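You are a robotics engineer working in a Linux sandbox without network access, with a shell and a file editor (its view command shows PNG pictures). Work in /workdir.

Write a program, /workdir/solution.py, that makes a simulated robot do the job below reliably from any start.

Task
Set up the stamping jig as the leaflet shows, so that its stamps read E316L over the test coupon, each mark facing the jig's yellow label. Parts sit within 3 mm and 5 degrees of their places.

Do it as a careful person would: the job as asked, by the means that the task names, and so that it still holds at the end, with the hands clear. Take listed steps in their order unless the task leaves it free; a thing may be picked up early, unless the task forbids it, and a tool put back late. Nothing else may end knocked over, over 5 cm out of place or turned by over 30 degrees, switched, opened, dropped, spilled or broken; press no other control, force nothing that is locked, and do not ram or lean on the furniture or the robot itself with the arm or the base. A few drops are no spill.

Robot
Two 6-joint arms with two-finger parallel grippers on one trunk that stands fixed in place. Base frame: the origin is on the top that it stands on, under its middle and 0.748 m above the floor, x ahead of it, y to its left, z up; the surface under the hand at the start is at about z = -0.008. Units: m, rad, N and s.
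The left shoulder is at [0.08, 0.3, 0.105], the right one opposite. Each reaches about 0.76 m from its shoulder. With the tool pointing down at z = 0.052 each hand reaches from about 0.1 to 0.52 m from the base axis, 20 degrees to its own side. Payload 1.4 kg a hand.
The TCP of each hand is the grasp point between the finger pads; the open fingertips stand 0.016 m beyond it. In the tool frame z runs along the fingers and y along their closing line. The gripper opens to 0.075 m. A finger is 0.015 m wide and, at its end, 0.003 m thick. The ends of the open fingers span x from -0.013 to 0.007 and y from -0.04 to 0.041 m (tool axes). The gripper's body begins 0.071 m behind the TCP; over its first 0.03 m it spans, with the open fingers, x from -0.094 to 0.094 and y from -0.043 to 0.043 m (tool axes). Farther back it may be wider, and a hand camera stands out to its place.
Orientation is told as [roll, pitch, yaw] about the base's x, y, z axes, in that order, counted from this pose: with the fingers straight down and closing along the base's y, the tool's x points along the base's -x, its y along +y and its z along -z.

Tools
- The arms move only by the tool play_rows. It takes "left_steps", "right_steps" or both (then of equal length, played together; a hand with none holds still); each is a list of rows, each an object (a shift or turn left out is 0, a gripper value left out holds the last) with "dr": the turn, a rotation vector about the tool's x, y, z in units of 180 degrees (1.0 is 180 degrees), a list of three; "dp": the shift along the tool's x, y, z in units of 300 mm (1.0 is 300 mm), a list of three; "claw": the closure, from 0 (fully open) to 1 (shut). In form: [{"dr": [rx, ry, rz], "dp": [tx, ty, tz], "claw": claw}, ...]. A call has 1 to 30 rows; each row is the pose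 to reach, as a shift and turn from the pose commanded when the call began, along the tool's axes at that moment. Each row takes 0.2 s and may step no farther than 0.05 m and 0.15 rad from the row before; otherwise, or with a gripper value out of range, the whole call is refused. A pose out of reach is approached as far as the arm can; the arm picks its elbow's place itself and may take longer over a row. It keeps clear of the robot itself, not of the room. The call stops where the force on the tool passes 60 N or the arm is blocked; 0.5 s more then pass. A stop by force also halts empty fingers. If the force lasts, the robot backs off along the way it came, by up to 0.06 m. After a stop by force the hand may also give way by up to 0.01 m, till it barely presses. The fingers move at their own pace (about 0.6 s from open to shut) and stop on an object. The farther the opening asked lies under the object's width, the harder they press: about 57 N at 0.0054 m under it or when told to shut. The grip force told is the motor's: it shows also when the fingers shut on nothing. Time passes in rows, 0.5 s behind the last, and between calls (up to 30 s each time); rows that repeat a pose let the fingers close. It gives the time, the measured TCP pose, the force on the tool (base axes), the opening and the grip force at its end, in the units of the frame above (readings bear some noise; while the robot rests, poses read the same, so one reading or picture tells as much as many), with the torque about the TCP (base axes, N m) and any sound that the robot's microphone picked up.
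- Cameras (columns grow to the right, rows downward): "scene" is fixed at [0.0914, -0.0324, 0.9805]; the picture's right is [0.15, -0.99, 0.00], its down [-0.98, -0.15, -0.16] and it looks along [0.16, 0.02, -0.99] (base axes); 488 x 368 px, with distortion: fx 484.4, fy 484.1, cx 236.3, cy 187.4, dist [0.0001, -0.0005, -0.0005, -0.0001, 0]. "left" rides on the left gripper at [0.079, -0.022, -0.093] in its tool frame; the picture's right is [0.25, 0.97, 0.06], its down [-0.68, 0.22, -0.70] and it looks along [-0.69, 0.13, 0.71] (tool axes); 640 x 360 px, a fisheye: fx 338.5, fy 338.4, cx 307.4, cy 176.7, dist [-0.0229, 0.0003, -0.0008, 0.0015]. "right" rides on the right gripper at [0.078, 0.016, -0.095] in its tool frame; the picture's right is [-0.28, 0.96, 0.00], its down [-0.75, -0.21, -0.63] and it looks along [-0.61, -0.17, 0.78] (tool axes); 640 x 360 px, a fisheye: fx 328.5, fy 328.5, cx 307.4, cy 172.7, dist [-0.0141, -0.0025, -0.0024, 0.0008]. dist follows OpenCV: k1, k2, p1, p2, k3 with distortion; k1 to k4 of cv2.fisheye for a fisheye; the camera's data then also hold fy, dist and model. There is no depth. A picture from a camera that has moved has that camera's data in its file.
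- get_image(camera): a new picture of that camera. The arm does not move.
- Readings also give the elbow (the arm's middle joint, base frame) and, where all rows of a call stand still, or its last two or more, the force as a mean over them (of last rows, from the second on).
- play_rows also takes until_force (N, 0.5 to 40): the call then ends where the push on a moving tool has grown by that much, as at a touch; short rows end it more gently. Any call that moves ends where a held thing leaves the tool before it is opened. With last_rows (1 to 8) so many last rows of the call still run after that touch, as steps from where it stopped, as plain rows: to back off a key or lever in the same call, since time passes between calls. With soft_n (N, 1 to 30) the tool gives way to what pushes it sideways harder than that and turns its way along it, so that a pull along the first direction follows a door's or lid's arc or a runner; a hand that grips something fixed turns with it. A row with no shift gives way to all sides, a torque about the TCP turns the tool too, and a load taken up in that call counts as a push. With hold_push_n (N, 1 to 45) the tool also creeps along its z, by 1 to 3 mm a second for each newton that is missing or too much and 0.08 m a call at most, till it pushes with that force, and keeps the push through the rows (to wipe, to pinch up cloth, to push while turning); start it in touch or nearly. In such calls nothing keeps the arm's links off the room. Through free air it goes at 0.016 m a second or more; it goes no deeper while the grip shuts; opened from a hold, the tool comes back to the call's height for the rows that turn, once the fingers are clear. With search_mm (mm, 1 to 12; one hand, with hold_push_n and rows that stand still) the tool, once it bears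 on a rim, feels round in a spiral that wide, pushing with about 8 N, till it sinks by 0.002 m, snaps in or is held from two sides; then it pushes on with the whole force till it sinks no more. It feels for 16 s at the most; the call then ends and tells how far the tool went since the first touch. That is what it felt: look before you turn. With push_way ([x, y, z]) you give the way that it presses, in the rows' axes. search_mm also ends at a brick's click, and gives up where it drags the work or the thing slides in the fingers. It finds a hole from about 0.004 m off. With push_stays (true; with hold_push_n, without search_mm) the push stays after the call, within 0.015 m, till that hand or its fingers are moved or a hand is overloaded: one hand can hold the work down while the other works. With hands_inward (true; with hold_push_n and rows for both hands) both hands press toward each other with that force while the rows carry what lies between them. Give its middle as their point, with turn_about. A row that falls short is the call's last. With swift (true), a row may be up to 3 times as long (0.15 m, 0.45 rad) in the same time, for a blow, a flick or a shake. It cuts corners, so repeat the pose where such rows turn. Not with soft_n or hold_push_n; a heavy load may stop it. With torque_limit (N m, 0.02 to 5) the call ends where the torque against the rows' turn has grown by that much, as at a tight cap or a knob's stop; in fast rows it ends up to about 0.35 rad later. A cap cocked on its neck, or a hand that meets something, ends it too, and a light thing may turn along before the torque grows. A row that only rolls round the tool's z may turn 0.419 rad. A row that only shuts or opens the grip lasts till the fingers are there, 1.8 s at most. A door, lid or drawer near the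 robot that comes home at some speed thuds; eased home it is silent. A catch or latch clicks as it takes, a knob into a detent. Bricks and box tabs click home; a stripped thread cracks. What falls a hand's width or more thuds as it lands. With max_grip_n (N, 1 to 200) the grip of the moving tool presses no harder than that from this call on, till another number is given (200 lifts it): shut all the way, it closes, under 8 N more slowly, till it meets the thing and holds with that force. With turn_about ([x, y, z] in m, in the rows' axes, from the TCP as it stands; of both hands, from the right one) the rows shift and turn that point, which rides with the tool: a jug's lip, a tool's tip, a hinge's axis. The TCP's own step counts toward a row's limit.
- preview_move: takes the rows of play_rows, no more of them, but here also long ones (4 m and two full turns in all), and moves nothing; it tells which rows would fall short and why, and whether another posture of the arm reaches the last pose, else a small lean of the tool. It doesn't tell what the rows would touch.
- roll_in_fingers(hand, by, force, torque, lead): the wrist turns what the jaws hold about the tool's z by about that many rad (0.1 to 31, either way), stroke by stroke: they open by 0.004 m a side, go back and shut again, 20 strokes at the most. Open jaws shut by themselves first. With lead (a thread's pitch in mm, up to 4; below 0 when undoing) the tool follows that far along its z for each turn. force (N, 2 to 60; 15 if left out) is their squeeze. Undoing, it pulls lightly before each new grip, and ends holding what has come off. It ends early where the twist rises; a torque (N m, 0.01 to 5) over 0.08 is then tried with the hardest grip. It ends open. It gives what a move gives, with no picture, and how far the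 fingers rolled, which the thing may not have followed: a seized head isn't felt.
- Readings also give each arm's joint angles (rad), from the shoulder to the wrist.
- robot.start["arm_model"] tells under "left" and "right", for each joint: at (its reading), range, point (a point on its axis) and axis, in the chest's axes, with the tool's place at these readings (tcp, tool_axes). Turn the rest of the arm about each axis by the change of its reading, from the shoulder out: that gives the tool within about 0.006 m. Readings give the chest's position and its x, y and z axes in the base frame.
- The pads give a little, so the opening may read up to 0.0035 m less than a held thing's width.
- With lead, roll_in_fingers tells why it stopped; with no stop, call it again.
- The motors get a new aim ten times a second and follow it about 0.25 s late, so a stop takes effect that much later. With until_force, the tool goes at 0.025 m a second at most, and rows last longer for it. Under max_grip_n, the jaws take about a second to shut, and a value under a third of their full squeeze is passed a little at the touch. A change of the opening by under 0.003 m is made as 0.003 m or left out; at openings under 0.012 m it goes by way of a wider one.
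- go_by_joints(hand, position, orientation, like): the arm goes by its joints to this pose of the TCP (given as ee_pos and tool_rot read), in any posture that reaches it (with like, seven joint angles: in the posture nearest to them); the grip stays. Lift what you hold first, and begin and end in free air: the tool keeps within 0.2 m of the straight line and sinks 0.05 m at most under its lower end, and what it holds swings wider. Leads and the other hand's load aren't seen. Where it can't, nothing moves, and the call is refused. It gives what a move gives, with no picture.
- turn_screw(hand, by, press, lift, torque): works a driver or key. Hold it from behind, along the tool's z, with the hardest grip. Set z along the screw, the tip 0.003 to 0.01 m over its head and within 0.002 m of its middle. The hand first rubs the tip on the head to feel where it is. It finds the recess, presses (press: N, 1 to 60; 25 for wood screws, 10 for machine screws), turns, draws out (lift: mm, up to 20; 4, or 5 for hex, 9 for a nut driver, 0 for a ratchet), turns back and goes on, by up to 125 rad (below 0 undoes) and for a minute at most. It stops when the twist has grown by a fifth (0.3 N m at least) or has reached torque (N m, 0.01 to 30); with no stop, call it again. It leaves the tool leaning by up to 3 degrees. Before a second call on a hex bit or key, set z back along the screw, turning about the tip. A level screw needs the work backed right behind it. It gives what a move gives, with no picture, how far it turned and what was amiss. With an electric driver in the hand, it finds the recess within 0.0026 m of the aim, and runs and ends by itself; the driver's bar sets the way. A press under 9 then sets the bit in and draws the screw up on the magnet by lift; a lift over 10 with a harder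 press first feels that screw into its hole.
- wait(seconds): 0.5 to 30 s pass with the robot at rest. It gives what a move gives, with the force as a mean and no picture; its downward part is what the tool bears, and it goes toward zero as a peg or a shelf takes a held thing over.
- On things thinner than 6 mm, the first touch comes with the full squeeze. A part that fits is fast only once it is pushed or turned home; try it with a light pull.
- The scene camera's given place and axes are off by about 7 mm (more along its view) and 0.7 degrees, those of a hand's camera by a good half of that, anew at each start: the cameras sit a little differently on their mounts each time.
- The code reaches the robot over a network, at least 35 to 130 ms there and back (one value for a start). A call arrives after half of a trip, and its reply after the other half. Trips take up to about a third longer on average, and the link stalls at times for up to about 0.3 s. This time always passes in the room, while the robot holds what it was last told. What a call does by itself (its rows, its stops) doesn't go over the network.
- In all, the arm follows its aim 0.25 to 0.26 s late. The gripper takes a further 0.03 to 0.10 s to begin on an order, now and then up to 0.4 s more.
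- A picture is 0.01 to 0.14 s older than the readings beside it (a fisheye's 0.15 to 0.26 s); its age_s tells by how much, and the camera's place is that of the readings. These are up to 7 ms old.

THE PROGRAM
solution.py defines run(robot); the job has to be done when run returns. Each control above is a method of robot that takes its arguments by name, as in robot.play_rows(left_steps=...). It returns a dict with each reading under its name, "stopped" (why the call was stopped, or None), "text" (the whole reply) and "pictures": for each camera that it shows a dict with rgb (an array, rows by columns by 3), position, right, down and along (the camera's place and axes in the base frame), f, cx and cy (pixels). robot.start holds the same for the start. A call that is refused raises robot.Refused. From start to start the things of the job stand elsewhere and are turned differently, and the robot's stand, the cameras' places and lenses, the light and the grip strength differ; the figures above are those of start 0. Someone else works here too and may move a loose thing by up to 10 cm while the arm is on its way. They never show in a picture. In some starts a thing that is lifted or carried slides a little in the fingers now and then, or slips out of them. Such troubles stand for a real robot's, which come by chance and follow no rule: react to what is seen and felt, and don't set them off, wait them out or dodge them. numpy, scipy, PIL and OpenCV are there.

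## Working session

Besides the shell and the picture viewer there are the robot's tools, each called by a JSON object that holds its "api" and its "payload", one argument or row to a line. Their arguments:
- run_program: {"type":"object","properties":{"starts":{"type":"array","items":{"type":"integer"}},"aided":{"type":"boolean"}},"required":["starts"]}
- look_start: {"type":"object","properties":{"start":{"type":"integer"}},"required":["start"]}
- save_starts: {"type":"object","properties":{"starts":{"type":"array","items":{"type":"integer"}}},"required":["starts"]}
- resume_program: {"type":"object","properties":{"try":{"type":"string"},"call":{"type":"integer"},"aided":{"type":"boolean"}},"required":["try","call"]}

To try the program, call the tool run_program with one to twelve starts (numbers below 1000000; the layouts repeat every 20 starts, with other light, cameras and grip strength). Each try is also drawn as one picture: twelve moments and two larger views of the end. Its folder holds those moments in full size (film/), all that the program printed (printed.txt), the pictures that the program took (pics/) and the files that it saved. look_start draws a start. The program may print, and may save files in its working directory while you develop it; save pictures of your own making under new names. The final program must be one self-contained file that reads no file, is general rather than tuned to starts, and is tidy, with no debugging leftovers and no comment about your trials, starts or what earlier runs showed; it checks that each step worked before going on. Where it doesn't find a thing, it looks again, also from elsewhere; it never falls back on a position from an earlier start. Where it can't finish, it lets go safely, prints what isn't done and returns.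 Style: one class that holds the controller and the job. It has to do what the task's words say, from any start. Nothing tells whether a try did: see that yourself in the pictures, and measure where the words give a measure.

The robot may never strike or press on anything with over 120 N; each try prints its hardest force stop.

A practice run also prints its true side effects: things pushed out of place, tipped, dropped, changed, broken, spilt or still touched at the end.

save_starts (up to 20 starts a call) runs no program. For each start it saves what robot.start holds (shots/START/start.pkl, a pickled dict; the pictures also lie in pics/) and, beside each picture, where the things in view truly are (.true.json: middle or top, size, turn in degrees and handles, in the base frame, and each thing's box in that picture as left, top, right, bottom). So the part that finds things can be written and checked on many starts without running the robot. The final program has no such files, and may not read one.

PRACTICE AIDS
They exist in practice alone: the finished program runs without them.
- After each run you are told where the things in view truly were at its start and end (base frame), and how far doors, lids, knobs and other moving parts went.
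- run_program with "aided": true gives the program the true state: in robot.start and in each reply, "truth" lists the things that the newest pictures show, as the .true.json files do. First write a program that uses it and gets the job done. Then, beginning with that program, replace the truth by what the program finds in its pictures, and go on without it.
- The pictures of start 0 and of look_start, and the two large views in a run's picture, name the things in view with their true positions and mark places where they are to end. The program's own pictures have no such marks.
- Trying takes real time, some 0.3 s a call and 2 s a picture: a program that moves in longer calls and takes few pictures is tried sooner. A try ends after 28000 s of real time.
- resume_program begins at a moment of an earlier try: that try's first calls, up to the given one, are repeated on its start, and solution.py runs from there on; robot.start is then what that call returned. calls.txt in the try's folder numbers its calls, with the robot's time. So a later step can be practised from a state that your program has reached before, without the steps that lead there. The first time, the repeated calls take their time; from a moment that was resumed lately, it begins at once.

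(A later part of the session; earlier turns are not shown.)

```bash
cd /workdir && cat src/g_job.py
```

```text
# ---------------------------------------------------------------- the job

DOWN = frame(axes=np.diag([-1.0, 1.0, -1.0]))   # the tool with its fingers straight down
PAD, FINGERTIP = np.array([0.0, 0.0, 8.0]), np.array([0.0, 0.0, 16.0])
HAND_TIPS = np.vstack([FINGERTIP, hand_corners(0)[0]])   # one of them is the hand's lowest point
CEILING = 145.0   # above the table; nothing in front of the leaflet is as high
FARTHEST = 490.0  # what shows farther ahead is a drawing on the leaflet
AJAR = 34.0       # the fingers' opening when a stamp goes from hand to hand
FOUND = 0.25      # the least score that is believed of a thing found anew,
TRACKED = 0.2     # and of one that is seen where it was expected
PATIENCE = 3600   # seconds,
MOST_STEPS = 90   # and steps, after which the job is given up
# How far to aim against a part's drift, along the tool's x and y, at each try to put it in.
PROBES = np.array([(0, 0), (0.6, 0), (1.2, 0.3), (0, 0.7), (2, 0), (-0.8, 0), (0, -0.7), (0, 1.4),
                   (-1.6, 0)])


def make_thing(name, form, size, spot=None, socket=None, goal=None):
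    """A thing lies loose at a pose, sits in a socket at a seat, or is held by an arm."""
    return Record(name=name, form=form, size=np.array(size), spot=spot, goal=goal, found=False,
                  pose=None, socket=socket, seat=socket and socket.seat, arm=None, held=None,
                  home=None, moves=0, evidence=np.zeros((len(MARKS), 4)), mark=None)


def make_socket(name, holder, place, rim):
    return Record(name=name, holder=holder, seat=level(place), depth=rim - place[2])


def drawback(part, grasp):
    """How far a grasp is off a part's middle, or keeps the other hand from a stamp's head."""
    if part.form is STAMP:
        return abs(grasp[2, 3] - 30) / 10 - 4 * grasp[2, 2]
    return abs(grasp[0, 3]) / 5


def require(condition, trouble):
    """Gives up the current step unless the condition holds."""
    if not condition:
        raise RuntimeError(trouble)


class StampingJigJob:
    """Controls both arms and does the job, looking before and after every step."""

    def __init__(self, robot):
        self.robot = robot
        self.troubles = RuntimeError, ValueError, robot.Refused   # these end a step, not the job
        self.arms = [make_arm(robot.start, hand) for hand in HANDS]
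        self.table, self.scale, self.clock = 0.0, 1.0, 0.0
        self.steps = 0
        self.sightings = []   # for calibration
        self.calibrated = False
        self.jig = make_thing("jig", JIG, (160, 80, PAD_TOP), spot_jig)
        self.block = make_thing("stamp block", BLOCK, (190, 130, BLOCK_TOP), spot_block)
        self.coupon = make_thing("test coupon", COUPON, COUPON_SIZE, spot_coupon,
                                 goal=make_socket("pocket", self.jig, (0, 0, JIG_TOP), PAD_TOP))
        self.bar = make_thing("guide bar", BAR, BAR_SIZE, spot_bar,
                              goal=make_socket("pins", self.jig, (0, 0, PAD_TOP), PIN_TOP))
        self.slots = [make_socket(f"slot {n}", self.block, (*place, SLOT_FLOOR), BLOCK_TOP)
                      for n, place in enumerate(SLOTS)]
        self.holes = [make_socket(f"hole {n}", self.bar, (*place, 0), BAR_SIZE[2])
                      for n, place in enumerate(HOLES)]
        self.stamps = [make_thing(f"stamp from {slot.name}", STAMP, STAMP_SIZE, socket=slot)
                       for slot in self.slots]
        self.things = [self.jig, self.block, self.coupon, self.bar] + self.stamps
        self.read(robot.start)

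    # ------------------------------------------------------------ where things are

    def other(self, arm):
        return next(other for other in self.arms if other is not arm)

    def tool(self, arm):
        return true_tool(arm, arm.angles - arm.slack)

    def pose(self, thing):
        if thing.arm:
            return self.tool(thing.arm) @ thing.held
        if thing.socket:
            return self.pose(thing.socket.holder) @ sized(thing.seat, self.scale)
        return thing.pose

    def pose_in(self, holder, thing):
        if thing is holder:
            return np.eye(4)
        return self.pose_in(holder, thing.socket.holder) @ sized(thing.seat, self.scale)

    def seat_pose(self, socket, quarter=0):
        seat = socket.seat @ level((0, 0, 0), quarter * QUARTER)
        return self.pose(socket.holder) @ sized(seat, self.scale)

    def mouth(self, socket, height=0.0):
        return self.seat_pose(socket) @ frame(UP * (socket.depth * self.scale + height))

    def top_of(self, thing):
        return apply(self.pose(thing), UP * thing.size * self.scale)

    def middle_of(self, thing, pose):
        return apply(pose, UP * thing.size * self.scale / 2)

    def rolled(self, thing, angle):
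        """A roll about the thing's x axis through its middle."""
        return about(UP * thing.size * self.scale / 2, (angle, 0, 0))

    def root(self, thing):
        return self.root(thing.socket.holder) if thing.socket else thing

    def family(self, root):
        return [thing for thing in self.things if self.root(thing) is root]

    def others(self, things):
        names = [thing.name for thing in things]
        return [thing for thing in self.things
                if thing.name not in names and self.root(thing).found]

    def surroundings(self, things, origin=np.eye(4)):
        """All other things as one shape, in the frame with this pose."""
        return joined([placed(thing.form, inv(origin) @ self.pose(thing), self.scale)
                       for thing in self.others(things)] + [shape([], [])])

    def lose(self, part, how):
        """Notes that a part and its holder have to be looked for; gives up the current step."""
        self.root(part).found = part.found = False
        part.pose, part.socket = self.pose(part), None
        part.evidence[:] = 0
        if part.arm:
            self.unload(part.arm)
        raise RuntimeError(f"the {part.name} {how}")

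    def free_sockets(self, part):
        if part.form is not STAMP:
            return [part.goal]
        taken = [stamp.socket.name for stamp in self.stamps if stamp.socket and stamp is not part]
        return [socket for socket in self.slots + self.holes
                if socket.name not in taken and self.root(socket.holder).found]

    # ------------------------------------------------------------ moving

    def read(self, reply):
        """Takes in the readings; gives up the current step if a held part is gone."""
        self.clock = reply["clock"]
        for arm in self.arms:
            angles = np.array(reply[f"{arm.hand}_joint angles"])[JOINTS]
            arm.slack = np.clip(arm.slack + angles - arm.angles, -BACKLASH, BACKLASH)
            arm.angles, arm.opening = angles, reply[f"{arm.hand}_opening"] * 1000
        for arm in self.arms:
            if arm.load and (arm.opening < 5 or "left the tool" in (reply["stopped"] or "")):
                self.lose(arm.load, "has slipped out of the fingers")

    def play(self, arm, aims, claw=None, **options):
        """Plays joint aims as rows; False if they were not played to their end."""
        for first in range(0, len(aims), 30):
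            batch = np.clip(aims[first:first + 30], *(arm.limits + [0.005, -0.005]).T)
            rows = rows_to(arm, batch, claw)
            reply = self.robot.play_rows(**{f"{arm.hand}_steps": rows}, **options)
            arm.aim, angles = batch[-1], np.array(reply[f"{arm.hand}_joint angles"])[JOINTS]
            stopped = (reply["stopped"] or "as far as the arm can" in reply["text"]
                       or abs(angles - arm.aim).max() > 0.25)
            if stopped:
                arm.aim, arm.aim_known = angles, False
            self.read(reply)
            if stopped:
                return False
        return True

    def recover(self, arm):
        """Gets clear after a stop, and makes the command that rows count from known again."""
        if not self.follow(arm, self.way_up(arm, arm.angles)):
            for aside in (0, 40, -40):
                tool = self.tool(arm)
                if self.follow(arm, self.line(arm, tool, frame((40, aside, 10)) @ tool)):
                    break
        tool = read_tool(arm, arm.aim)
        orientation = Rotation.from_matrix((tool @ DOWN)[:3, :3]).as_euler("xyz")
        with contextlib.suppress(self.robot.Refused):
            self.read(self.robot.go_by_joints(
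                hand=arm.hand, position=(tool[:3, 3] / 1000).tolist(),
                orientation=orientation.tolist(), like=np.insert(arm.aim, 2, 0).tolist()))
            arm.aim_known = True

    def follow(self, arm, path, pace=0.09, **options):
        """Goes through joint readings, aiming ahead of them by friction and droop."""
        aims, last = [arm.aim], arm.angles
        for goal in path:
            arm.lead = np.clip(arm.lead + 2 * (goal - last), -arm.friction, arm.friction)
            aim, last = goal + arm.lead + arm.droop, goal
            count = math.ceil(abs(aim - aims[-1]) @ [1, 1, 1, 1, 1, 0.7] / pace + 1e-6)
            aims.extend(np.linspace(aims[-1], aim, count + 1)[1:])
        return self.play(arm, aims[1:] + aims[-1:], **options)

    def arrive(self, arm, path, pace=0.09):
        """Follows a path through free air, and learns the droop from where the arm stops."""
        arrived = self.follow(arm, path, pace)
        if arrived:
            arm.droop = np.clip(arm.droop + 0.4 * (path[-1] - arm.angles), -0.03, 0.03)
        return arrived

    def line(self, arm, start, end):
        """Joint readings along a straight way of the tool."""
        step = untwist(inv(start) @ end)
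        shares = np.linspace(0, 1, math.ceil(norm(step[:3]) / 6 + 1.01))[1:]
        return [angles_for(arm, start @ twist(step * share)) for share in shares]

    def glide(self, arm, tool):
        require(self.arrive(arm, self.line(arm, self.tool(arm), tool), pace=0.05),
                f"the {arm.hand} arm was stopped")

    def grip(self, arm, opening, force=200):
        self.play(arm, [arm.aim] * 2, claw=1 - min(opening / WIDE_OPEN, 1), max_grip_n=force)

    def lowest(self, arm, tool):
        points = list(HAND_TIPS)
        if arm.load:
            points.extend(apply(arm.load.held, outline(arm.load.form) * self.scale))
        return apply(tool, points)[:, 2].min()

    def climb(self, arm, angles, height):
        """The way up by this height: straight, or from the shoulder where the wrist can't."""
        path, count = [angles], math.ceil(height / 12)
        for _ in range(count):
            tool = true_tool(arm, path[-1])
            higher = angles_for(arm, lifted(tool, height / count))
            if leeway(arm, higher) < 0.04:
                reach = max(norm((tool[:3, 3] - arm.points[0])[:2]) - 20, 100)
                higher = path[-1] - np.eye(6)[1] * height / count / reach
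            path.append(higher)
        return path

    def way_up(self, arm, angles):
        missing = self.table + CEILING - self.lowest(arm, true_tool(arm, angles))
        return self.climb(arm, angles, missing)

    def way_out(self, arm, angles):
        """Up above everything and, from between the shoulders, forward."""
        path = self.way_up(arm, angles)
        tool = true_tool(arm, path[-1])
        if tool[0, 3] < 140 and abs(tool[1, 3]) < abs(arm.points[0, 1]):
            forward = self.line(arm, tool, frame((160 - tool[0, 3], 0, 0)) @ tool)[::3]
            path.extend(itertools.takewhile(lambda angles: leeway(arm, angles) > 0.04, forward))
        return path

    def route(self, arm, tool):
        """Up, across above everything, and down to a pose."""
        up, down = self.way_out(arm, arm.angles), self.way_out(arm, angles_for(arm, tool))
        across = [self.way_up(arm, angles)[-1] for angles in np.linspace(up[-1], down[-1], 7)[1:-1]]
        return up + across + down[-1:] * 2 + down[::-1]

    def travel(self, arm, tool):
        arm.parked = False
        if not arm.aim_known:
            self.recover(arm)
        return self.arrive(arm, self.route(arm, tool))

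    def has_free_way(self, arm, tool):
        """Parks the other arm, and asks whether this one would meet the robot on its route."""
        self.park(self.other(arm))
        if not arm.aim_known:
            self.recover(arm)
        route = np.array(self.route(arm, tool))
        rows = rows_to(arm, route[np.linspace(0, len(route) - 1, 30).astype(int)])
        return "would meet" not in self.robot.preview_move(**{f"{arm.hand}_steps": rows})["text"]

    def reach(self, arm, tool):
        require(self.travel(arm, tool), f"the {arm.hand} arm was stopped")

    def park(self, arm):
        if not arm.parked:
            side = np.sign(arm.points[0, 1])
            place = np.r_[arm.points[0, :2] + [160, 105 * side], self.table + CEILING + 20]
            tool = level(place, 0.55 * side) @ DOWN @ about(PAD, (0, -0.2, 0))
            arm.parked = self.travel(arm, tool)

    def freedom(self, arm, tool):
        """The joints' leeway at a pose; none where the mast or the arm itself is in the way."""
        angles, camera = angles_for(arm, tool), (tool @ arm.mount)[:3, 3]
        upper_arm = apply(link_moves(arm.screws, angles - SQUARE_POSTURE)[1],
                          np.linspace(arm.points[1], arm.points[2], 9))
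        clear = (norm(camera[:2]) > 85 and norm(upper_arm - camera).min() > 80
                 and not any(is_near(tool, barred, 15, 12) for barred in arm.barred))
        return leeway(arm, angles) if clear else -1.0

    def keeps_back(self, tool):
        """Whether the hand stays out of the space behind the work, where the leaflet leans."""
        ahead, _, height = apply(tool, HAND_TIPS).T
        return (ahead < 370 + 0.5 * (height - self.table)).all()

    def settle(self, arm, goal, carried, tolerance):
        """Nudges as few joints as will do till a frame that the tool carries is at the goal.

        The joints stick and then jump, so each one that moves adds an error of its own.
        """
        def error(change):
            tool = true_tool(arm, arm.angles - arm.slack + change)
            return untwist(inv(goal) @ tool @ carried) / (tolerance * np.repeat([1, DEG], 3))

        urge = np.zeros(6)
        for nudges in range(20):
            miss = error(0)
            if abs(miss).max() < 1 + nudges / 24:
                return
            if nudges > 4 and norm((miss * tolerance)[:3]) > 6:
                break
            slopes = (error(np.eye(6) * 1e-4) - miss).T / 1e-4
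            options = []
            for used in itertools.product((0, 1), repeat=6):
                moves = np.linalg.lstsq(slopes * used, -miss, rcond=None)[0] * used
                scatter = slopes * np.maximum(SCATTER, 0.003 - abs(moves)) * used
                options.append((norm(miss + slopes @ moves) ** 2 + (scatter ** 2).sum(), moves))
            moves = min(options[1:], key=lambda option: option[0])[1]
            moves /= max(1, abs(moves).sum() / 0.05)
            ways, before = np.sign(moves), arm.angles
< truncated lines 312-929 >
...ol = self.pose(part) @ grasp
        for _ in range(2):
            with contextlib.suppress(RuntimeError):
                self.settle(arm, tool, np.eye(4), (1.5, 0.8, 1.2, 0.8, 1.5, 1.2))
            short = np.clip((self.tool(arm) - tool)[2, 3], 0, self.bite(part, grasp))
            require(arm.aim_known and is_near(self.tool(arm), lifted(tool, short), 5, 8),
                    f"the fingers did not get to the {part.name}")
            if short < 3:
                break
            self.grip(arm, self.width(part, grasp) + 1)

    def pick(self, part, arm, grasp):
        def tool(height=0.0):
            return lifted(self.pose(part) @ grasp, height)

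        view = self.look_at(arm, self.top_of(part), yaw_of(tool() @ DOWN))
        shown = self.see(view, part, widely=True)
        self.grip(arm, self.free_opening(self.width(part, grasp), tool(), self.obstacles(part)))
        self.reach(arm, tool(self.bite(part, grasp) + 24))
        if not (self.see(self.take_view(arm), part, widely=True) or shown):
            self.lose(part, "does not show in its place")
        self.settle(arm, tool(self.bite(part, grasp) + 18), np.eye(4), (2, 1.5, 4, 1.5, 2, 1.5))
        self.glide(arm, tool(1))
        self.see(self.take_view(arm), part)
        opening = arm.opening
        self.straddle(arm, part, grasp)
        axis = self.pose(part)[:3, 2]
        way = (axis if axis[2] > 0.8 else UP) * (part.socket.depth + 12 if part.socket else 25)
        self.grip(arm, 0)
        if not self.has_width(arm, part, grasp):
            self.grip(arm, opening)
            self.lose(part, "was missed")
        part.pose, part.socket = self.pose(part), None
        if part.home is None:
            part.home = part.pose
        self.load(arm, part, part.pose)
        self.glide(arm, frame(way) @ self.tool(arm))
        self.see_load(self.take_view(arm), arm)

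    def hand_over(self, giver):
        """Passes a stamp that is held askew to the other hand, if possible by its head."""
        stamp, taker = giver.load, self.other(giver)
        stamp.evidence[:] = 0   # it is to be stood somewhere and taken anew
        meeting = self.plan_meeting(giver, taker)
        if not meeting:
            self.put_back(giver)
            raise RuntimeError(f"the other hand can't take the {stamp.name}")
        self.park(taker)
        self.grip(taker, AJAR)
        taker.barred.append(meeting.pose @ meeting.grasp)   # unless it works
        self.reach(giver, meeting.pose @ inv(stamp.held))
        self.reach(taker, meeting.pose @ meeting.grasp @ frame(-70 * UP))
        try:
            self.take_over(giver, taker, meeting.grasp)
            taker.barred.pop()
        finally:
            empty = giver if taker.load else taker
            self.glide(empty, self.tool(empty) @ frame(-60 * UP))
            self.park(empty)
        self.see_load(self.take_view(taker), taker)

    def take_over(self, giver, taker, grasp):
        stamp = giver.load
        pose = self.pose(stamp)
        for back, unsure in ((56, 9), (30, 2.5), (0, 1.5)):
            self.glide(taker, pose @ grasp @ frame(-back * UP))
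            view = self.take_view(taker)
            other_hand = hand_solids(giver.opening, 1.5) @ stamp.held @ inv(pose) @ view.camera
            view.screens = np.concatenate([view.screens, other_hand])
            fit = self.fit(view, [stamp], pose, spread(unsure, unsure / 4, grasp[:3, 3]),
                           least=0.14 if back else TRACKED, reach=int(4 * unsure), tries=6,
                           variants=[np.r_[step, 0, 0, 0] * unsure
                                     for step in itertools.product((-1, 0, 1), repeat=3)])
            require(fit or not back, f"the {stamp.name} does not show in the other hand")
            pose = fit.pose if fit else pose
            if back == 30 and grasp[2, 2] < -0.8 and is_blank(view, fit.seen, self.scale):
                stamp.held = stamp.held @ sized(END_OVER_END, self.scale)
                raise RuntimeError(f"the {stamp.name} is held the other way round")
        self.settle(taker, pose @ grasp, np.eye(4), (1.5, 0.8, 1.5, 1.2, 2, 1.5))
        self.grip(taker, 0)
        if not self.has_width(taker, stamp, grasp):
            self.grip(taker, AJAR)
            raise RuntimeError(f"the fingers did not close on the {stamp.name}")
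        self.unload(giver)
        self.load(taker, stamp, pose)
        self.grip(giver, AJAR)

    def lower(self, arm, height):
        """Down by this height; first by the shoulder alone, which keeps the tool over its spot."""
        tool = self.tool(arm)
        reach = norm((tool[:3, 3] - arm.points[0])[:2]) - 20
        dips = [arm.angles + np.eye(6)[1] * dip / reach for dip in (2, 4, 6, 6)]
        arm.lead = np.zeros(6)
        line = self.line(arm, lifted(tool, -6), lifted(tool, -height))
        self.follow(arm, dips + [angles + arm.slack for angles in line], pace=0.035)

    def hover(self, part, socket):
        """A pose over the socket but off to the side: clear of stamps, or so that the pins show."""
        arm, tool = part.arm, self.mouth(socket, 14) @ inv(part.held)
        if part is self.bar:
            back = 20 * (self.freedom(arm, tool @ frame((30, 0, 0))) > 0)
            aside = np.r_[tool[:2, :2] @ [back, -math.copysign(32, arm.mount[1, 3])], 4]
        else:
            gaps = [(self.seat_pose(socket) - self.pose(stamp))[:3, 3]
                    for stamp in self.others([part]) if stamp.form is STAMP]
            aside = sum((0.5 * gap for gap in gaps if norm(gap) < 30), np.zeros(3))
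        return frame(aside) @ tool

    def insert(self, part, socket):
        """Lines the held part up over the socket and lowers it, until it goes in."""
        arm, rim = part.arm, socket.depth * self.scale
        tolerance = np.array([0.45, 0.45, 1.2] + ([1.2, 1.2, 1.5] if part.form is STAMP
                                                  else [1.3, 0.7, 0.3]))

        def measure(widely=False):
            view = self.take_view(arm)
            self.see(view, socket.holder, widely)
            self.see_load(view, arm)

        def above(aside, height):
            shift = self.tool(arm)[:3, :2] @ aside * [1, 1, 0]
            return frame(shift) @ self.mouth(socket, height)

        def is_down():
            return (inv(self.seat_pose(socket)) @ self.pose(part))[2, 3] < max(0.4 * rim, rim - 7)

        drift = np.zeros(2)
        for probe in PROBES:
            aside = -np.sign(drift) * probe
            for height in (14, 4) if part is self.bar else [4]:
                self.glide(arm, above(aside, height) @ inv(part.held))
            for _ in range(4):
                self.settle(arm, above(aside, 3), part.held, tolerance)
                measure()
                miss = untwist(inv(above(aside, 3)) @ self.pose(part)) / np.repeat([1, DEG], 3)
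                if (abs(miss) < 1.5 * tolerance).all():
                    break
            before = self.pose(part)
            self.lower(arm, rim + 4)
            drift += (self.pose(part) - before)[:2, 3] @ self.tool(arm)[:2, :2]
            if is_down():
                self.see_load(self.take_view(arm), arm)
                if is_down():
                    return True
            self.glide(arm, lifted(self.tool(arm), (above(aside, 12) - self.pose(part))[2, 3]))
            if part is self.bar:
                self.glide(arm, self.hover(part, socket))
            measure(widely=True)
        return False

    def put(self, part, socket, quarter):
        arm = part.arm
        part.held = part.held @ level((0, 0, 0), -quarter * QUARTER)
        part.pose = part.pose @ level((0, 0, 0), -quarter * QUARTER)
        part.evidence = np.roll(part.evidence, quarter, 1)

        def measure(view):
            self.see(view, socket.holder, widely=True)
            require(self.see_load(view, arm) or self.see_load(view, arm, swing=60, back=32),
                    f"the {part.name} does not show in the fingers")

        mouth = self.mouth(socket)
        measure(self.look_at(arm, mouth[:3, 3], yaw_of(mouth @ inv(part.held) @ DOWN)))
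        self.reach(arm, self.hover(part, socket))
        measure(self.take_view(arm))
        require(self.insert(part, socket), f"the {part.name} did not go in")
        self.let_go(arm)
        part.socket, part.seat = socket, socket.seat
        self.check_seat(arm, part)

    def check_seat(self, arm, part):
        """Makes sure that a part sits right down in its socket."""
        from_elsewhere = self.look_around(arm, self.top_of(part))
        for view in itertools.chain([self.take_view(arm)], from_elsewhere):
            if self.track(view, self.root(part)):
                self.see(view, part.socket.holder)
                if self.see_seated(view, part, maybe_high=True) and self.sits(part):
                    return
        if self.sits(part):   # no view showed it at all
            self.lose(part, "does not show in its place")
        raise RuntimeError(f"the {part.name} does not sit in its place")

    def sits(self, part):
        slack = 20 if part.socket.holder is self.block else 5
        return is_near(part.socket.seat, part.seat, 3, slack)

    def lay_down(self, arm):
        """Lays the coupon or the bar where it first lay, to be taken anew.

        One that is held on its side is set on an edge, leaning so that it comes to lie flat.
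        Failing that, and for a stamp, it goes back to where it was taken.
        """
        part, grasp = arm.load, inv(arm.load.held)
        tipped, points = abs(grasp[2, 1]) > 0.7, self.obstacles(part)
        rolls = np.array([-132, -48, 48, 132] if tipped else [0]) * DEG
        poses = [lifted(part.home, 8 * tipped) @ level((0, 0, 0), yaw) @ self.rolled(part, roll)
                 for yaw, roll in grid((0, math.pi), rolls)]
        costs = [self.strain(arm, part, grasp, pose, points) for pose in poses]
        pose = part.pose
        if part.form is not STAMP and min(costs) < math.inf:
            pose, part.pose = poses[np.argmin(costs)], part.home
        self.travel(arm, lifted(pose @ grasp, 20))
        self.lower(arm, 20)
        self.let_go(arm, back=30)
        part.found = False

    def put_back(self, arm):
        """Stands a held stamp in a free socket, or else lays down what is held."""
        if move := self.plan(arm.load, to_rest=True):
            with contextlib.suppress(RuntimeError):
                self.put(arm.load, move.socket, move.quarter)
        if arm.load:
            self.lay_down(arm)

    # ------------------------------------------------------------ the steps

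    def is_in_place(self, part):
        return part.socket is part.goal and self.sits(part) and 0 in self.goal_quarters(part)

    def prepare(self):
        """Finds the jig and the stamps, and calibrates cameras and arms on the way."""
        for arm in self.arms:
            measured = self.measure_mount(arm, arm.lens)
            self.park(arm)
            if not measured:
                self.measure_mount(arm, self.take_picture(arm.hand))
        left, right = self.arms
        self.locate(self.jig)
        self.survey(left, self.jig, (-70, -20, 30, 80))
        self.survey(right, self.jig)
        for swings in ((-70, 0, 70), (-35, 35), (-100, 100)):
            self.locate(self.block)
            self.survey(right, self.block, swings)
            if self.identify_stamps():
                self.calibrated = True
                return
        raise RuntimeError("the stamps could not be read")

    def inspect(self, stamps):
        """Looks at standing stamps from several sides and reads which way their marks face."""
        point = np.mean([self.top_of(stamp) for stamp in stamps], 0)
        read = set()
        for view in self.look_around(self.nearest_arm(point), point):
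            self.see(view, stamps[0].socket.holder)
            read.update(stamp.name for stamp in stamps if self.read_stamp(view, stamp))
        for stamp in [stamp for stamp in stamps if stamp.name not in read]:
            if len(stamps) == 1:
                self.lose(stamp, "does not show in its place")
            self.inspect([stamp])

    def advance(self, part):
        """Does the next thing that brings a part nearer to its place."""
        needed = self.root(self.bar), self.jig, self.block, self.root(part)
        if missing := [thing for thing in needed if not thing.found]:
            self.locate(missing[0])
        elif part.socket and not self.goal_quarters(part):
            self.inspect([part])
        elif move := self.choose_move(part):
            move.arm.mishaps.append(move.tool)
            if part.arm:
                self.put(part, move.socket, move.quarter)
            else:
                self.pick(part, move.arm, move.grasp)
            move.arm.mishaps.pop()
        elif part.arm and part.form is not STAMP:
            self.lay_down(part.arm)
        elif any(arm.mishaps for arm in self.arms):
            for arm in self.arms:
                arm.mishaps.clear()
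        elif part.arm:
            self.hand_over(part.arm)
        else:
            self.lose(self.root(part), "lies where no hand can work")

    def attempt(self, step, *arguments):
        """Tries a step, as long as there is hope; False if it was given up."""
        self.steps += 1
        require(self.steps < MOST_STEPS and self.clock < PATIENCE, "too many tries went wrong")
        try:
            step(*arguments)
        except self.troubles as trouble:
            print(f"Trying again: {trouble}.")
            return False
        return True

    def set_parts(self, parts):
        """Brings the parts to their places, starting over on each step that goes wrong."""
        while waiting := [part for part in parts if not self.is_in_place(part)]:
            self.attempt(self.advance, min(waiting, key=self.turn_in_row))

    def finish(self):
        """Puts down whatever is still held, clears the hands and tells what is not done."""
        for arm in sorted(self.arms, key=lambda arm: not arm.load):
            for step in [self.put_back] * bool(arm.load) + [self.park]:
                with contextlib.suppress(*self.troubles):
                    step(arm)
        for part in self.things:
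            if part.goal and not self.is_in_place(part):
                print(f"Not done: the {part.name} is not in its place.")

    def run(self):
        try:
            while not self.calibrated:
                self.attempt(self.prepare)
            stamps = [stamp for stamp in self.stamps if stamp.goal]
            for parts in ([self.coupon], [self.bar], stamps):
                self.set_parts(parts)
            while not (self.attempt(self.inspect, stamps) and all(map(self.is_in_place, stamps))):
                self.set_parts(stamps)
        except self.troubles as trouble:
            print(f"The jig is not set up: {trouble}.")
        self.finish()


def run(robot):
    StampingJigJob(robot).run()
```

```bash
cd /workdir && sed -n 310,680p src/g_job.py
```

```text
            moves /= max(1, abs(moves).sum() / 0.05)
            ways, before = np.sign(moves), arm.angles
            wanted = before + moves + ways * BACKLASH - abs(ways) * arm.slack
            arm.lead, urge = ways * arm.friction, np.where(urge * ways > 0, urge, 0)
            aim = wanted + arm.lead + arm.droop + urge
            rows = np.linspace(arm.aim, aim, 2 + int(abs(aim - arm.aim).sum() / 0.12))[1:]
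            require(self.play(arm, [*rows, aim]), f"the {arm.hand} arm was stopped")
            urge = np.where(abs(arm.angles - before) < 0.0011, urge + 0.002 * ways, 0)
            short = np.clip(wanted - arm.angles, -0.004, 0.004)
            arm.droop = arm.droop + 0.15 * short
            arm.friction = np.clip(arm.friction + 0.08 * short * ways, FRICTION / 2, FRICTION * 2)
        require(norm((miss * tolerance)[:3]) < 6 and abs(miss[:2]).max() < 3,
                f"something is in the way of the {arm.hand} hand")

    # ------------------------------------------------------------ looking

    def take_picture(self, camera):
        return self.robot.get_image(camera=camera)["pictures"][camera]

    def take_view(self, arm):
        view = make_view(self.take_picture(arm.hand), self.tool(arm) @ arm.mount)
        view.hand, view.screens = arm.hand, hand_solids(arm.opening, 1.5)[1:] @ arm.mount
        return view

    def look_pose(self, arm, point, yaw, used):
        """A pose above everything from which the point shows under the fingers, beside a load.

        Where the arm can't do that, it aims a little nearer to the middle of its reach.
        The camera keeps away from the places that were used before.
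        """
        eye = arm.mount[:3, 3]
        ray = FINGERTIP + [12, math.copysign(30, eye[1]) if arm.load else 0, 0] - eye
        outward = (point - arm.points[0]) * [1, 1, 0]
        way = outward / norm(outward)
        turns = sorted(grid(range(-180, 180, 15), range(-28, 45, 4)),
                       key=lambda pair: abs(pair[0]) + max(2 * pair[1], -4 * pair[1]))
        for share, (swing, lean) in itertools.product((0, 0.2, 0.4), turns):
            axes = turn(np.cross(way, UP) * lean * DEG) @ turn(UP * (yaw + swing * DEG))
            tool = frame(point + share * (300 * way - outward), axes) @ DOWN @ frame(-eye)
            missing = self.table + CEILING - self.lowest(arm, tool)
            tool = tool @ frame(ray * missing / (tool[2, :3] @ ray))
            camera = tool @ arm.mount
            if (all(norm(camera[:3, 3] - other) > 60 for other in used) and self.keeps_back(tool)
                    and in_picture(arm.lens, project(arm.lens, apply(inv(camera), point)), 55)
                    and self.freedom(arm, tool) > 0.05 and self.has_free_way(arm, tool)):
                return tool
        return None

    def look_at(self, arm, point, yaw, used=()):
        """Moves so that the camera sees the point, and gives the view; None if it can't."""
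        tool = self.look_pose(arm, point, yaw, used)
        if tool is None or not self.travel(arm, tool):
            return None
        if not arm.load and arm.opening < WIDE_OPEN - 5:
            self.grip(arm, WIDE_OPEN)
        return self.take_view(arm)

    def look_around(self, arm, point, swings=(-70, 0, 70)):
        """Views of a point from several sides, one after the other."""
        bearing, used = math.atan2(*(point - arm.points[0])[1::-1]), []
        for swing in swings:
            if view := self.look_at(arm, point, bearing + swing * DEG, used):
                used.append(view.camera[:3, 3])
                yield view

    def nearest_arm(self, point):
        return min(self.arms, key=lambda arm: (not arm.load, norm(point - arm.points[0])))

    # ------------------------------------------------------------ measuring

    def measure_mount(self, arm, picture):
        told = inv(read_tool(arm, arm.angles)) @ told_camera(picture)
        fit = fit_mount(picture, arm.opening, told)
        arm.mount = inv(fit.seen) if fit else told
        return fit and fit.score > 0.4

    def screens(self, view, things):
        """The solids that may hide these things, in the camera's frame; a load with a margin."""
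        return np.concatenate([view.screens] + [
            placed(other.form, inv(view.camera) @ self.pose(other), self.scale).solids
            - [0, 0, 0, 0.8 if other.arm else 0] for other in self.others(things)])

    def fit(self, view, things, pose, prior, least=TRACKED, **search):
        """Fits the things as one shape, with the first of them near this pose."""
        form = joined([placed(thing.form, self.pose_in(things[0], thing), self.scale)
                       for thing in things])
        fit = match(view, form, pose, prior, self.screens(view, things), **search)
        return fit if fit and fit.score > least else None

    def has_colours(self, view, thing, fit):
        """False if the view shows that the thing's warm and grey points are not so."""
        family = self.family(thing)
        screens = np.concatenate([self.screens(view, family)] + [
            placed(part.form, fit.seen @ self.pose_in(thing, part), self.scale).solids
            for part in family if part is not thing]) - [0, 0, 0, 3]
        seen = [colours_at(view, apply(fit.seen, points * self.scale), screens) + 10
                for points in (thing.form.warms, thing.form.greys)]
        if min(map(len, seen)) < 5:   # at first, only its label tells which way the jig faces
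            return self.calibrated or thing is not self.jig
        warm, grey = (np.median(rgb[:, 0] / rgb[:, 2]) for rgb in seen)
        return warm > 1.1 * grey

    def guesses(self, view, thing):
        """Poses of a loose thing that its colours suggest."""
        foot = self.table + (12 if thing.goal else 0)
        poses = [pose for pose in thing.spot(view, foot, self.scale) if pose[0, 3] < FARTHEST]
        if thing.pose is None or (thing is self.jig and not self.calibrated):
            return poses
        return [pose if pose[:, 0] @ thing.pose[:, 0] > 0 else pose @ HALF_TURN for pose in poses]

    def recognise(self, view, thing, within=None):
        """The best fit of a loose thing in the view, within this distance of where it was."""
        def widely(pose):
            eye = apply(inv(pose), view.camera[:3, 3])
            variants = [np.r_[eye * nearer, 0, pitch * DEG, yaw * DEG]
                        for nearer in (-0.1, -0.05, 0, 0.05, 0.1) for yaw in (-8, -4, 0, 4, 8)
                        for pitch in ((-14, -7, 0, 7, 14) if thing.goal else (0,))]
            prior = spread(18, (3, 8 if thing.goal else 3, 8))
            return self.fit(view, family, pose, prior, reach=WIDEST_REACH, variants=variants)

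        def stands_as_before(pose):
            on_table = level(np.r_[pose[:2, 3], self.table], yaw_of(pose))
            return is_near(pose, on_table, 16, 4.5) and pose[:, 0] @ thing.pose[:, 0] > 0

        def is_plausible(fit):
            return (fit.score > FOUND and fit.pose[0, 3] < FARTHEST
                    and self.has_colours(view, thing, fit)
                    and (thing.goal or not self.calibrated or stands_as_before(fit.pose))
                    and (within is None or is_near(fit.pose, thing.pose, within, 100)))

        family, poses = self.family(thing), self.guesses(view, thing)
        if thing.pose is not None:
            poses = [pose for pose in [thing.pose] + poses
                     if within is None or is_near(pose, thing.pose, within, 181)]
        if thing is self.bar and within is None:   # it may have fallen on its side
            roll = self.rolled(thing, QUARTER)
            poses += [pose @ (roll if pose[2, 2] > 0.7 else inv(roll)) for pose in poses]
        fits = [widely(pose) for pose in poses]
        if any(fits):
            twins = [best_of(fits).pose @ sized(twin, self.scale) for twin in thing.form.twins]
            fits += [self.fit(view, family, pose, spread(4, 2)) for pose in twins]
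        return best_of(fit for fit in fits if fit and is_plausible(fit))

    def track(self, view, thing, least=TRACKED, unsure=(5, 5, 3)):
        """Fits a loose thing near where it was; the jig and the block stand level."""
        expected = thing.pose if thing.goal else level(thing.pose[:3, 3], yaw_of(thing.pose))
        tilt = 1.5 if thing.goal else 0.5
        variants = [np.r_[0, 0, z, 0, 0, yaw * DEG] for z in (-4, 0, 4) for yaw in (-2, 0, 2)]
        return self.fit(view, self.family(thing), expected, spread(unsure, (tilt, tilt, 2)),
                        least, reach=20, variants=variants)

    def see_loose(self, view, thing, widely):
        """Measures a loose thing; gives up the current step if it has been moved."""
        blinkered = self.bar.arm and not widely   # the bar hides the ends of what is under it
        fit = self.track(view, thing, unsure=1.2) if blinkered else self.track(view, thing)
        if fit and thing is self.coupon and not self.has_colours(view, thing, fit):
            fit = None
        if widely or not fit:
            elsewhere = self.recognise(view, thing, within=140)
            if elsewhere and (not fit or elsewhere.score > fit.score + 0.05):
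                fit = best_of([fit, elsewhere])
        thing.found = bool(fit) and is_near(thing.pose, fit.pose, 15, 12)
        if fit:
            thing.pose = fit.pose
        require(thing.found, f"the {thing.name} is not where it was")

    def see_seated(self, view, part, maybe_high=False):
        """Measures how a part sits in its socket: right down, or maybe caught higher up."""
        if part.socket.holder is self.block:
            place, angle = (0.9, 0.9, 6 if maybe_high else 0.7), (2, 2, 4)
        elif part.form is STAMP:
            place, angle = (0.4, 0.4, 6 if maybe_high else 0.7), (0.7, 0.7, 1.5)
        elif maybe_high:
            place, angle = (1.5, 1, 5), (5 if part.form is COUPON else 1, 4, 1)
        else:
            place, angle = (0.4, 0.4, 0.3), (0.2, 0.2, 0.3)
        nominal = self.seat_pose(part.socket)
        fit = self.fit(view, [part], nominal, spread(place, angle), reach=16 if maybe_high else 8,
                       variants=[untwist(inv(nominal) @ self.pose(part))])
        if fit:
            part.seat = sized(inv(self.pose(part.socket.holder)) @ fit.pose, 1 / self.scale)
        return fit

    def see(self, view, thing, widely=False):
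        """Measures a thing, and first what it sits in; False if it does not show in there."""
        require(view, f"the {thing.name} can't be looked at")
        if thing.socket:
            self.see(view, thing.socket.holder, widely)
            return bool(self.see_seated(view, thing, maybe_high=not self.sits(thing)))
        if thing.form is STAMP:
            thing.pose = self.fit_fallen([view], thing, thing.pose, (2, 1)).pose
        else:
            self.see_loose(view, thing, widely)
        return True

    def see_load(self, view, arm, swing=12, back=4):
        """Measures how the held part lies in the fingers; it may have swung or slid back so far.

        Behind a stamp, whose edges would be taken for its own, it counts as unchanged.
        """
        part, pose = arm.load, self.pose(arm.load)
        middle = self.middle_of(part, pose)
        if hidden([middle], view.camera[:3, 3], self.surroundings([part]).solids).any():
            return True
        lean = math.atan2(*-self.tool(arm)[2, :3:2])
        plumb = inv(part.held) @ frame(PAD, turn([0, lean, 0]))   # between the pads, z downward
        pivot = plumb[:3, 3], plumb[:3, :3]
        angles = np.arange(-swing, swing + 1, 4) * DEG
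        slides = [untwist(plumb @ frame((x, 0, z), turn([0, angle, 0])) @ inv(plumb))
                  for x, z, angle in grid((-4, 0, 4), range(-back, 29, 4), angles)]
        firm = self.fit(view, [part], pose, spread((1, 0.4, 1), (0.5, 0.7, 0.5), *pivot), reach=6)
        slid = self.fit(view, [part], pose, spread((2, 0.5, 12), (0.7, swing / 4, 0.7), *pivot),
                        reach=6, variants=slides, tries=6)
        fit = firm or slid
        if slid and slid.score > fit.score + 0.05 and slid.merit > fit.merit + 3:
            fit = slid
        if fit:
            part.held = arm.mount @ fit.seen
        return bool(fit)

    def read_stamp(self, view, stamp):
        """Adds what the stamp's top shows to the evidence of its mark; False if it is hidden."""
        fit = self.see_seated(view, stamp)
        if not fit:
            return False
        rim = apply(fit.seen, np.array(square(0, 0, STAMP_SIZE[2], 5))[:, 0] * self.scale)
        if len(colours_at(view, rim, self.screens(view, [stamp]))) < len(rim):
            return False
        area = cv2.contourArea(project(view.picture, rim).astype(np.float32))
        stamp.evidence += area * read_mark(view, fit.seen, self.scale)
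        return True

    # ------------------------------------------------------------ finding

    def scene_guesses(self, thing):
        """Places that the scene camera suggests, now and as things stood at first."""
        for arm in self.arms:
            self.park(arm)
        pictures = self.take_picture("scene"), self.robot.start["pictures"]["scene"]
        guesses = [self.guesses(make_view(picture, told_camera(picture)), thing)
                   for picture in pictures]
        poses = itertools.chain(*itertools.zip_longest(*guesses))
        return [pose[:2, 3] for pose in poses if pose is not None]

    def places_to_look(self, thing):
        """Where the thing was last, then what the scene camera suggests, then all the bench."""
        hints = [hint.pose[:2, 3] for hint in [thing] + [self.bar] * (thing is self.coupon)
                 if hint.pose is not None]
        yield from hints
        if thing.spot:
            yield from self.scene_guesses(thing)
        yield from sorted(grid((190, 330), (0, 150, 300, -150, -300)),
                          key=lambda place: sum(norm(hint - place) for hint in hints))

    def locate(self, thing):
        """Looks for a loose thing in one place after the other."""
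        find = self.find_stamp if thing.form is STAMP else self.find_at
        visited = []
        for place in self.places_to_look(thing):
            place = np.r_[place, self.table + 25]
            if all(norm(place - other) > 50 for other in visited):
                visited.append(place)
                thing.found = find(self.nearest_arm(place), place, thing)
                if thing.found:
                    return
        self.jig.found = self.block.found = False   # it may have gone along with one of them
        raise RuntimeError(f"the {thing.name} was not found")

    def find_at(self, arm, place, thing):
        """Looks for a thing around a place, and believes it when two views agree."""
        poses = []
        for swing in (0, 40, -40):
            view = next(self.look_around(arm, place, [swing]), None)
            fit = view and self.recognise(view, thing)
            if fit:
                thing.pose = fit.pose
                if any(is_near(pose, fit.pose, 15 if self.sightings else 50, 12) for pose in poses):
                    return True
                place = self.top_of(thing)
                poses.append(fit.pose)
            elif swing and not poses:
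                break
        return False

    def fit_fallen(self, views, stamp, pose, deviations):
        """Fits a loose stamp to one view after the other; the second round gives the merit."""
        middle = UP * stamp.size * self.scale / 2
        prior, scores = spread(*deviations, middle), []
        for view in views * 2:
            fit = self.fit(view, [stamp], pose, prior, reach=10)
            scores.append(fit.score if fit else 0.1)
            if fit:
                pose = fit.pose
                prior = inv(inv(prior + fit.firmness) + inv(spread(2.5, (1, 1, 0.2), middle)))
        return Record(pose=pose, merit=np.mean(scores[len(views):]))

    def caught_poses(self, views, screens, socket):
        """The poses of a stamp in a socket, upright or jammed, that best match the views' edges."""
        form = placed(STAMP, scale=self.scale)

        def caught(lean):
            depth = min(socket.depth, 180 / max(*np.abs(lean), 1))
            seat = frame(UP * socket.depth, turn(np.r_[lean, 0] * DEG)) @ frame(-UP * depth)
            return self.seat_pose(socket) @ sized(seat, self.scale)

        def votes(pose):
            return sum(score for view, solids in zip(views, screens) for score, _ in
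                       likely_shifts(view, form, inv(view.camera) @ pose, solids, 4)[:1])

        leans = range(-45, 46, 5) if socket.holder is self.block else (-25, -15, 0, 15, 25)
        return [caught((0, 0))] + sorted(map(caught, grid(leans, leans)), key=votes)[-2:]

    def clearances(self, stamp, pose):
        """How near each half of a stamp's axis comes to the table or to any other thing."""
        axis = pose @ np.array([(0, 0, z * self.scale, 1) for z in np.linspace(4, 76, 14)]).T
        gaps = (self.surroundings([stamp]).solids @ axis).max(1)
        return np.vstack([gaps, axis[2] - self.table]).min(0).reshape(2, -1).min(1)

    def recognise_stamp(self, views, stamp, place):
        """The stamp's likeliest pose near a place: in a free socket, lying or leaning."""
        screens = [self.screens(view, [stamp]) for view in views]
        paint = list(MARKS.values())[stamp.mark][0]
        fits = [self.fit_fallen(views, stamp, pose, (2, (3, 3, 4)))
                for socket in self.free_sockets(stamp)
                if norm(self.seat_pose(socket)[:2, 3] - place[:2]) < 110
                for pose in self.caught_poses(views, screens, socket)]
        caught = len(fits)
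        for pose in spot_stamp(views, screens, paint, np.r_[place[:2], self.table], self.scale):
            if abs(pose[2, 2]) > 0.25:
                starts = [(UP * roll * DEG, (6, 6, 6)) for roll in (0, 30, -30)]
            else:
                starts = [((0, 0, 0), (6, 6, 1)), ((0, pose[2, 2], 0), (6, 1.5, 1))]
            fits += [self.fit_fallen(views, stamp, pose @ about(UP * 50, vector), (3, play))
                     for vector, play in starts]
        poses = np.array([fit.pose for fit in fits])
        core = np.array(grid((-3, 3), (-3, 3), (6, 14, 22, 30, 43, 51, 59, 67, 75)))
        steel, painted = colour_votes(views, screens, paint,
                                      np.array([apply(pose, core * self.scale) for pose in poses]))
        heads, shanks = painted[:, core[:, 2] > SHANK].mean(1), steel[:, core[:, 2] < SHANK].mean(1)
        for number, (fit, colours) in enumerate(zip(fits, two_tone(heads, shanks, poses))):
            resting = np.interp(self.clearances(stamp, fit.pose), (-3, 1, 10, 16), (0, 1, 1, 0.65))
            ahead, _, height = self.middle_of(stamp, fit.pose) - self.table * UP
            stands_free = fit.pose[2, 2] > 0.99 and resting[0] == 1 and fit.merit > FOUND
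            if number < caught or stands_free:
                fit.colours = heads[number] ** 0.4 * (resting[1] > 0.6)   # its sides are in shade
            else:
                fit.colours = colours * resting.prod() * (ahead + height < FARTHEST)
        return max(fits, key=lambda fit: (fit.merit - 0.12) * fit.colours)

    def find_stamp(self, arm, place, stamp):
        """Looks for a fallen stamp around a place, and believes it when seen from close by."""
        for _ in range(3):
            views = list(self.look_around(arm, place))
            for view, holder in grid(views, (self.jig, self.block)):
                if fit := self.track(view, holder, FOUND):
                    holder.pose = fit.pose
            fit = len(views) > 1 and self.recognise_stamp(views, stamp, place)
            if not fit or fit.merit * fit.colours < 0.07:
                break
            middle = self.middle_of(stamp, fit.pose)
            if norm((middle - place)[:2]) < 45:
                if fit.merit < TRACKED or fit.merit * fit.colours < 0.1:
                    break
                stamp.pose = fit.pose
                for socket in self.free_sockets(stamp):
                    offset = inv(self.seat_pose(socket)) @ fit.pose
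                    if norm(offset[:3, 3]) < 7 and offset[2, 2] > 0.98:
                        stamp.socket, stamp.seat = socket, socket.seat
                return True
            place = middle
        return False
```

```bash
cd /workdir && cat t10.py; cat src/d_find.py; ls runs | tail -30
```

```text
from t9 import *
def job_for(S,P,k):
    class R: start=load_start(0); Refused=Exception
    j=StampingJigJob(R); s=S[-1]; j.table,j.scale=s['table'],s['scale']
    socks={x.name:x for x in j.slots+j.holes+[j.coupon.goal,j.bar.goal]}
    for t,(n,f,p,so,seat,mark) in zip(j.things,s['things']):
        t.name,t.found,t.pose,t.socket,t.seat,t.mark=n,f,p,socks.get(so),seat,mark
    views=[]
    for s,f in zip(S,P): v=make_view(load_pic(f),s['camera']); v.hand,v.screens=s['hand'],s['screens']; views.append(v)
    return j,views,next(t for t in j.stamps if t.name=='stamp '+k)
if __name__=='__main__':
  for run,k,ns,S,P in cases():
    j,views,st=job_for(S,P,k); t=S[-1]['truth'][COL[k]+' stamp']; c=np.array(t['centre'])*1000
    t0=time.process_time(); place=np.r_[st.pose[:2,3],j.table]; sc=[j.screens(v,[st]) for v in views]
    G=spot_stamp(views,sc,MARKS[k][0],place,j.scale)
    neg=[(o.name[-1],round(float(spot_stamp(views,sc,MARKS[o.name[-1]][0],place,j.scale)[0].score),2)) for o in j.stamps if o.socket and o.name[-1] in TEXT]
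    print(run[-7:],k,int(norm((c-place)[:2])),' | '.join(f"{g.score:.2f} {(apply(g.pose,UP*40*j.scale)-c).round()} {math.acos(g.pose[2,2])/DEG:.0f}" for g in G[:2]),neg,round((time.process_time()-t0)/(1+len(neg)),1))
# ---------------------------------------------------------------- finding things by colour

CELL = 2.5
BENCH = np.stack(np.meshgrid(np.arange(20, 620, CELL), np.arange(-540, 560, CELL),
                             indexing="ij"), -1)


def from_above(view, height):
    """The picture laid on a level plane: logarithms of its colours, and where it is known."""
    points = apply(inv(view.camera), np.dstack([BENCH, np.full(BENCH.shape[:2], height)]))
    pixels = project(view.picture, points)
    known = in_picture(view.picture, pixels)
    if view.hand:
        known &= norm(points) < 3.3 * (view.camera[2, 3] - height)
        known[known] = ~hidden(points[known], np.zeros(3), view.screens)
    rgb = cv2.GaussianBlur(view.rgb, (0, 0), 1.0) if view.hand else view.rgb
    return np.log(sample(rgb, pixels) + 10), known.astype(np.float32)


def best_places(known, score, symmetry, height, count=4):
    """The level poses at which score(probe) peaks, best first.

    probe(map, points) gives the map's mean and deviation at these points of the thing,
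    for every place of the thing at once, and NaN where too few of them are in view.
    """
    rows, columns = np.nonzero(known)
    if len(rows) == 0:
        return []
    window = np.s_[rows.min():rows.max() + 1, columns.min():columns.max() + 1]
    (height_n, width_n), rim = known[window].shape, 48
    best, yaws = np.zeros((2, height_n, width_n), np.float32)
    padded = {}

    def probe(values, points):
        if id(values) not in padded:
            powers = np.stack([known[window] * values[window] ** n for n in range(3)])
            padded[id(values)] = np.pad(powers, ((0, 0), (rim, rim), (rim, rim)))
        cells = (np.array(points) @ turn([0, 0, yaw])[:2, :2].T / CELL).round().astype(int) + rim
        n, total, squares = sum(padded[id(values)][:, i:i + height_n, j:j + width_n]
                                for i, j in cells)
        n = np.where(n >= 0.5 * len(points), n, np.nan)
        return total / n, np.sqrt(np.maximum(squares / n - (total / n) ** 2, 0))

    for yaw in np.arange(0, 360 / symmetry, 6) * DEG:
        scores = np.nan_to_num(score(probe))
        yaws[scores > best] = yaw
        best = np.maximum(best, scores)
    rows, columns = np.nonzero((best == cv2.dilate(best, np.ones((15, 15)))) & (best > 0))
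    order = np.argsort(-best[rows, columns])[:count]
    return [level([*BENCH[window][i, j], height], yaws[i, j])
            for i, j in zip(rows[order], columns[order])]


def spot_jig(view, foot, scale):
    """A grey slab on the wooden top, with a yellow label along one side."""
    logs, known = from_above(view, foot + JIG_TOP * scale)
    warm = np.clip(logs[..., 0] - logs[..., 2], -0.3, 0.7)
    yellow = np.clip(logs[..., :2].min(-1) - logs[..., 2], -0.3, 0.6)
    label = np.array(grid((-26, -13, 0, 13, 26), (-31,))) * scale
    slab = np.array(grid((-64, -48, 48, 64), (-29,)) + grid((-30, -10, 10, 30), (-18,))
                    + grid((-64, -32, 0, 32, 64), (29,))) * scale
    around = np.array(grid((-60, -20, 20, 60), (-62, 62)) + grid((-102, 102), (-20, 20))) * scale

    def score(probe):
        on_label, on_slab = probe(yellow, label), probe(yellow, slab)
        inside, outside = probe(warm, slab), probe(warm, around)
        marked = on_label[0] - on_slab[0] - on_label[1] - 2 * on_slab[1]
        apart = outside[0] - inside[0] - 2 * inside[1]
        return np.maximum(marked, 0) * np.sqrt(np.maximum(apart, 0))

    return best_places(known, score, 1, foot)


def spot_coupon(view, foot, scale):
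    """A plain grey strip with warmer colours all round."""
    logs, known = from_above(view, foot + COUPON_SIZE[2] * scale)
    warm = np.clip(logs[..., 0] - logs[..., 2], -0.2, 0.7)
    strip = np.array(grid((-40, -20, 0, 20, 40), (-6, 6))) * scale
    sides = [np.array(grid((-44, -22, 0, 22, 44), (y,))) * scale for y in (-27, 27)]
    ends = np.array(grid((-70, 70), (-8, 0, 8))) * scale

    def score(probe):
        inside = probe(warm, strip)
        around = [probe(warm, points) for points in sides + [ends]]
        lowest = np.min([mean - 0.5 * deviation for mean, deviation in around], 0)
        return lowest - inside[0] - 2 * inside[1]

    return best_places(known, score, 2, foot)


def spot_bar(view, foot, scale):
    """A row of five dark holes in an orange strip."""
    logs, known = from_above(view, foot + BAR_SIZE[2] * scale)
    bright, warm = logs[..., 0], np.clip(logs[..., 0] - logs[..., 2], 0, 0.8)
    holes = np.array(HOLES) * scale
    webs = np.array(grid((-53, -30, -10, 10, 30, 53), (0,))) * scale
    rims = np.array(grid((-40, -20, 0, 20, 40), (-10.5, 10.5))) * scale

    def score(probe):
        dark, web, rim = (probe(bright, points) for points in (holes, webs, rims))
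        deep = np.minimum(web[0] - 0.4 * web[1], rim[0] - 0.4 * rim[1]) - dark[0] - 0.6 * dark[1]
        return np.maximum(deep, 0) * probe(warm, rims)[0] ** 2

    return best_places(known, score, 2, foot)


def spot_block(view, foot, scale):
    """Two rows of four posts whose colours differ from the wood around them."""
    logs, known = from_above(view, foot + 66 * scale)
    hues = logs[..., :2] - logs[..., 1:]
    hues[known == 0] = np.median(hues[known > 0], 0) if known.any() else 0
    coded = np.clip(hues * 80 + 128, 0, 255).astype(np.uint8)
    wood = (np.dstack([cv2.medianBlur(coded[..., i].copy(), 25) for i in range(2)]) - 128.0) / 80
    odd = (np.tanh(norm(hues - wood) / 0.4) ** 2).astype(np.float32)
    posts = cv2.dilate(odd * (wood.sum(-1) > 0.12), np.ones((4, 4)))
    posts = cv2.blur(posts, (4, 4), anchor=(1, 1))
    slots = np.array(SLOTS) * scale
    between = np.array(grid((-45, 0, 45), (-35, 0, 35)) + grid((-67, -22, 22, 67), (0,))) * scale

    def score(probe):
        on_posts = probe(posts, slots)
        return on_posts[0] - 0.5 * on_posts[1] - 0.8 * probe(odd, between)[0]

    return best_places(known, score, 2, foot)


028_start71
028_start72
029_start70
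029_start73
029_start75
029_start76
029_start77
029_start78
031_start87
031_start88
032_start75
032_start79
032_start80
032_start81
032_start82
032_start83
032_start84
032_start85
032_start86
032_start95
033_start100
033_start101
033_start102
033_start103
033_start104
033_start105
033_start106
033_start107
033_start108
033_start109
```

```bash
cd /workdir && nproc && ls runs/033_start102 && cat runs/033_start102/printed.txt && time timeout 560 python3 t40.py 2>&1 | tail -70
```

```text
2
calls.txt
film
film.png
pics
printed.txt
solution.py
Trying again: the test coupon was missed.
Trying again: the test coupon was missed.
Traceback (most recent call last):
  File "/workdir/t40.py", line 33, in <module>
    R=sum(Pool(2).map(one,['runs/033_start102']+sorted(sum([glob.glob(f'runs/{a}*') for a in ('025','026','028','031','032')],[])),1),[])
TypeError: can only concatenate list (not "NoneType") to list
real	0m23.949s
user	0m45.218s
sys	0m0.896s
```

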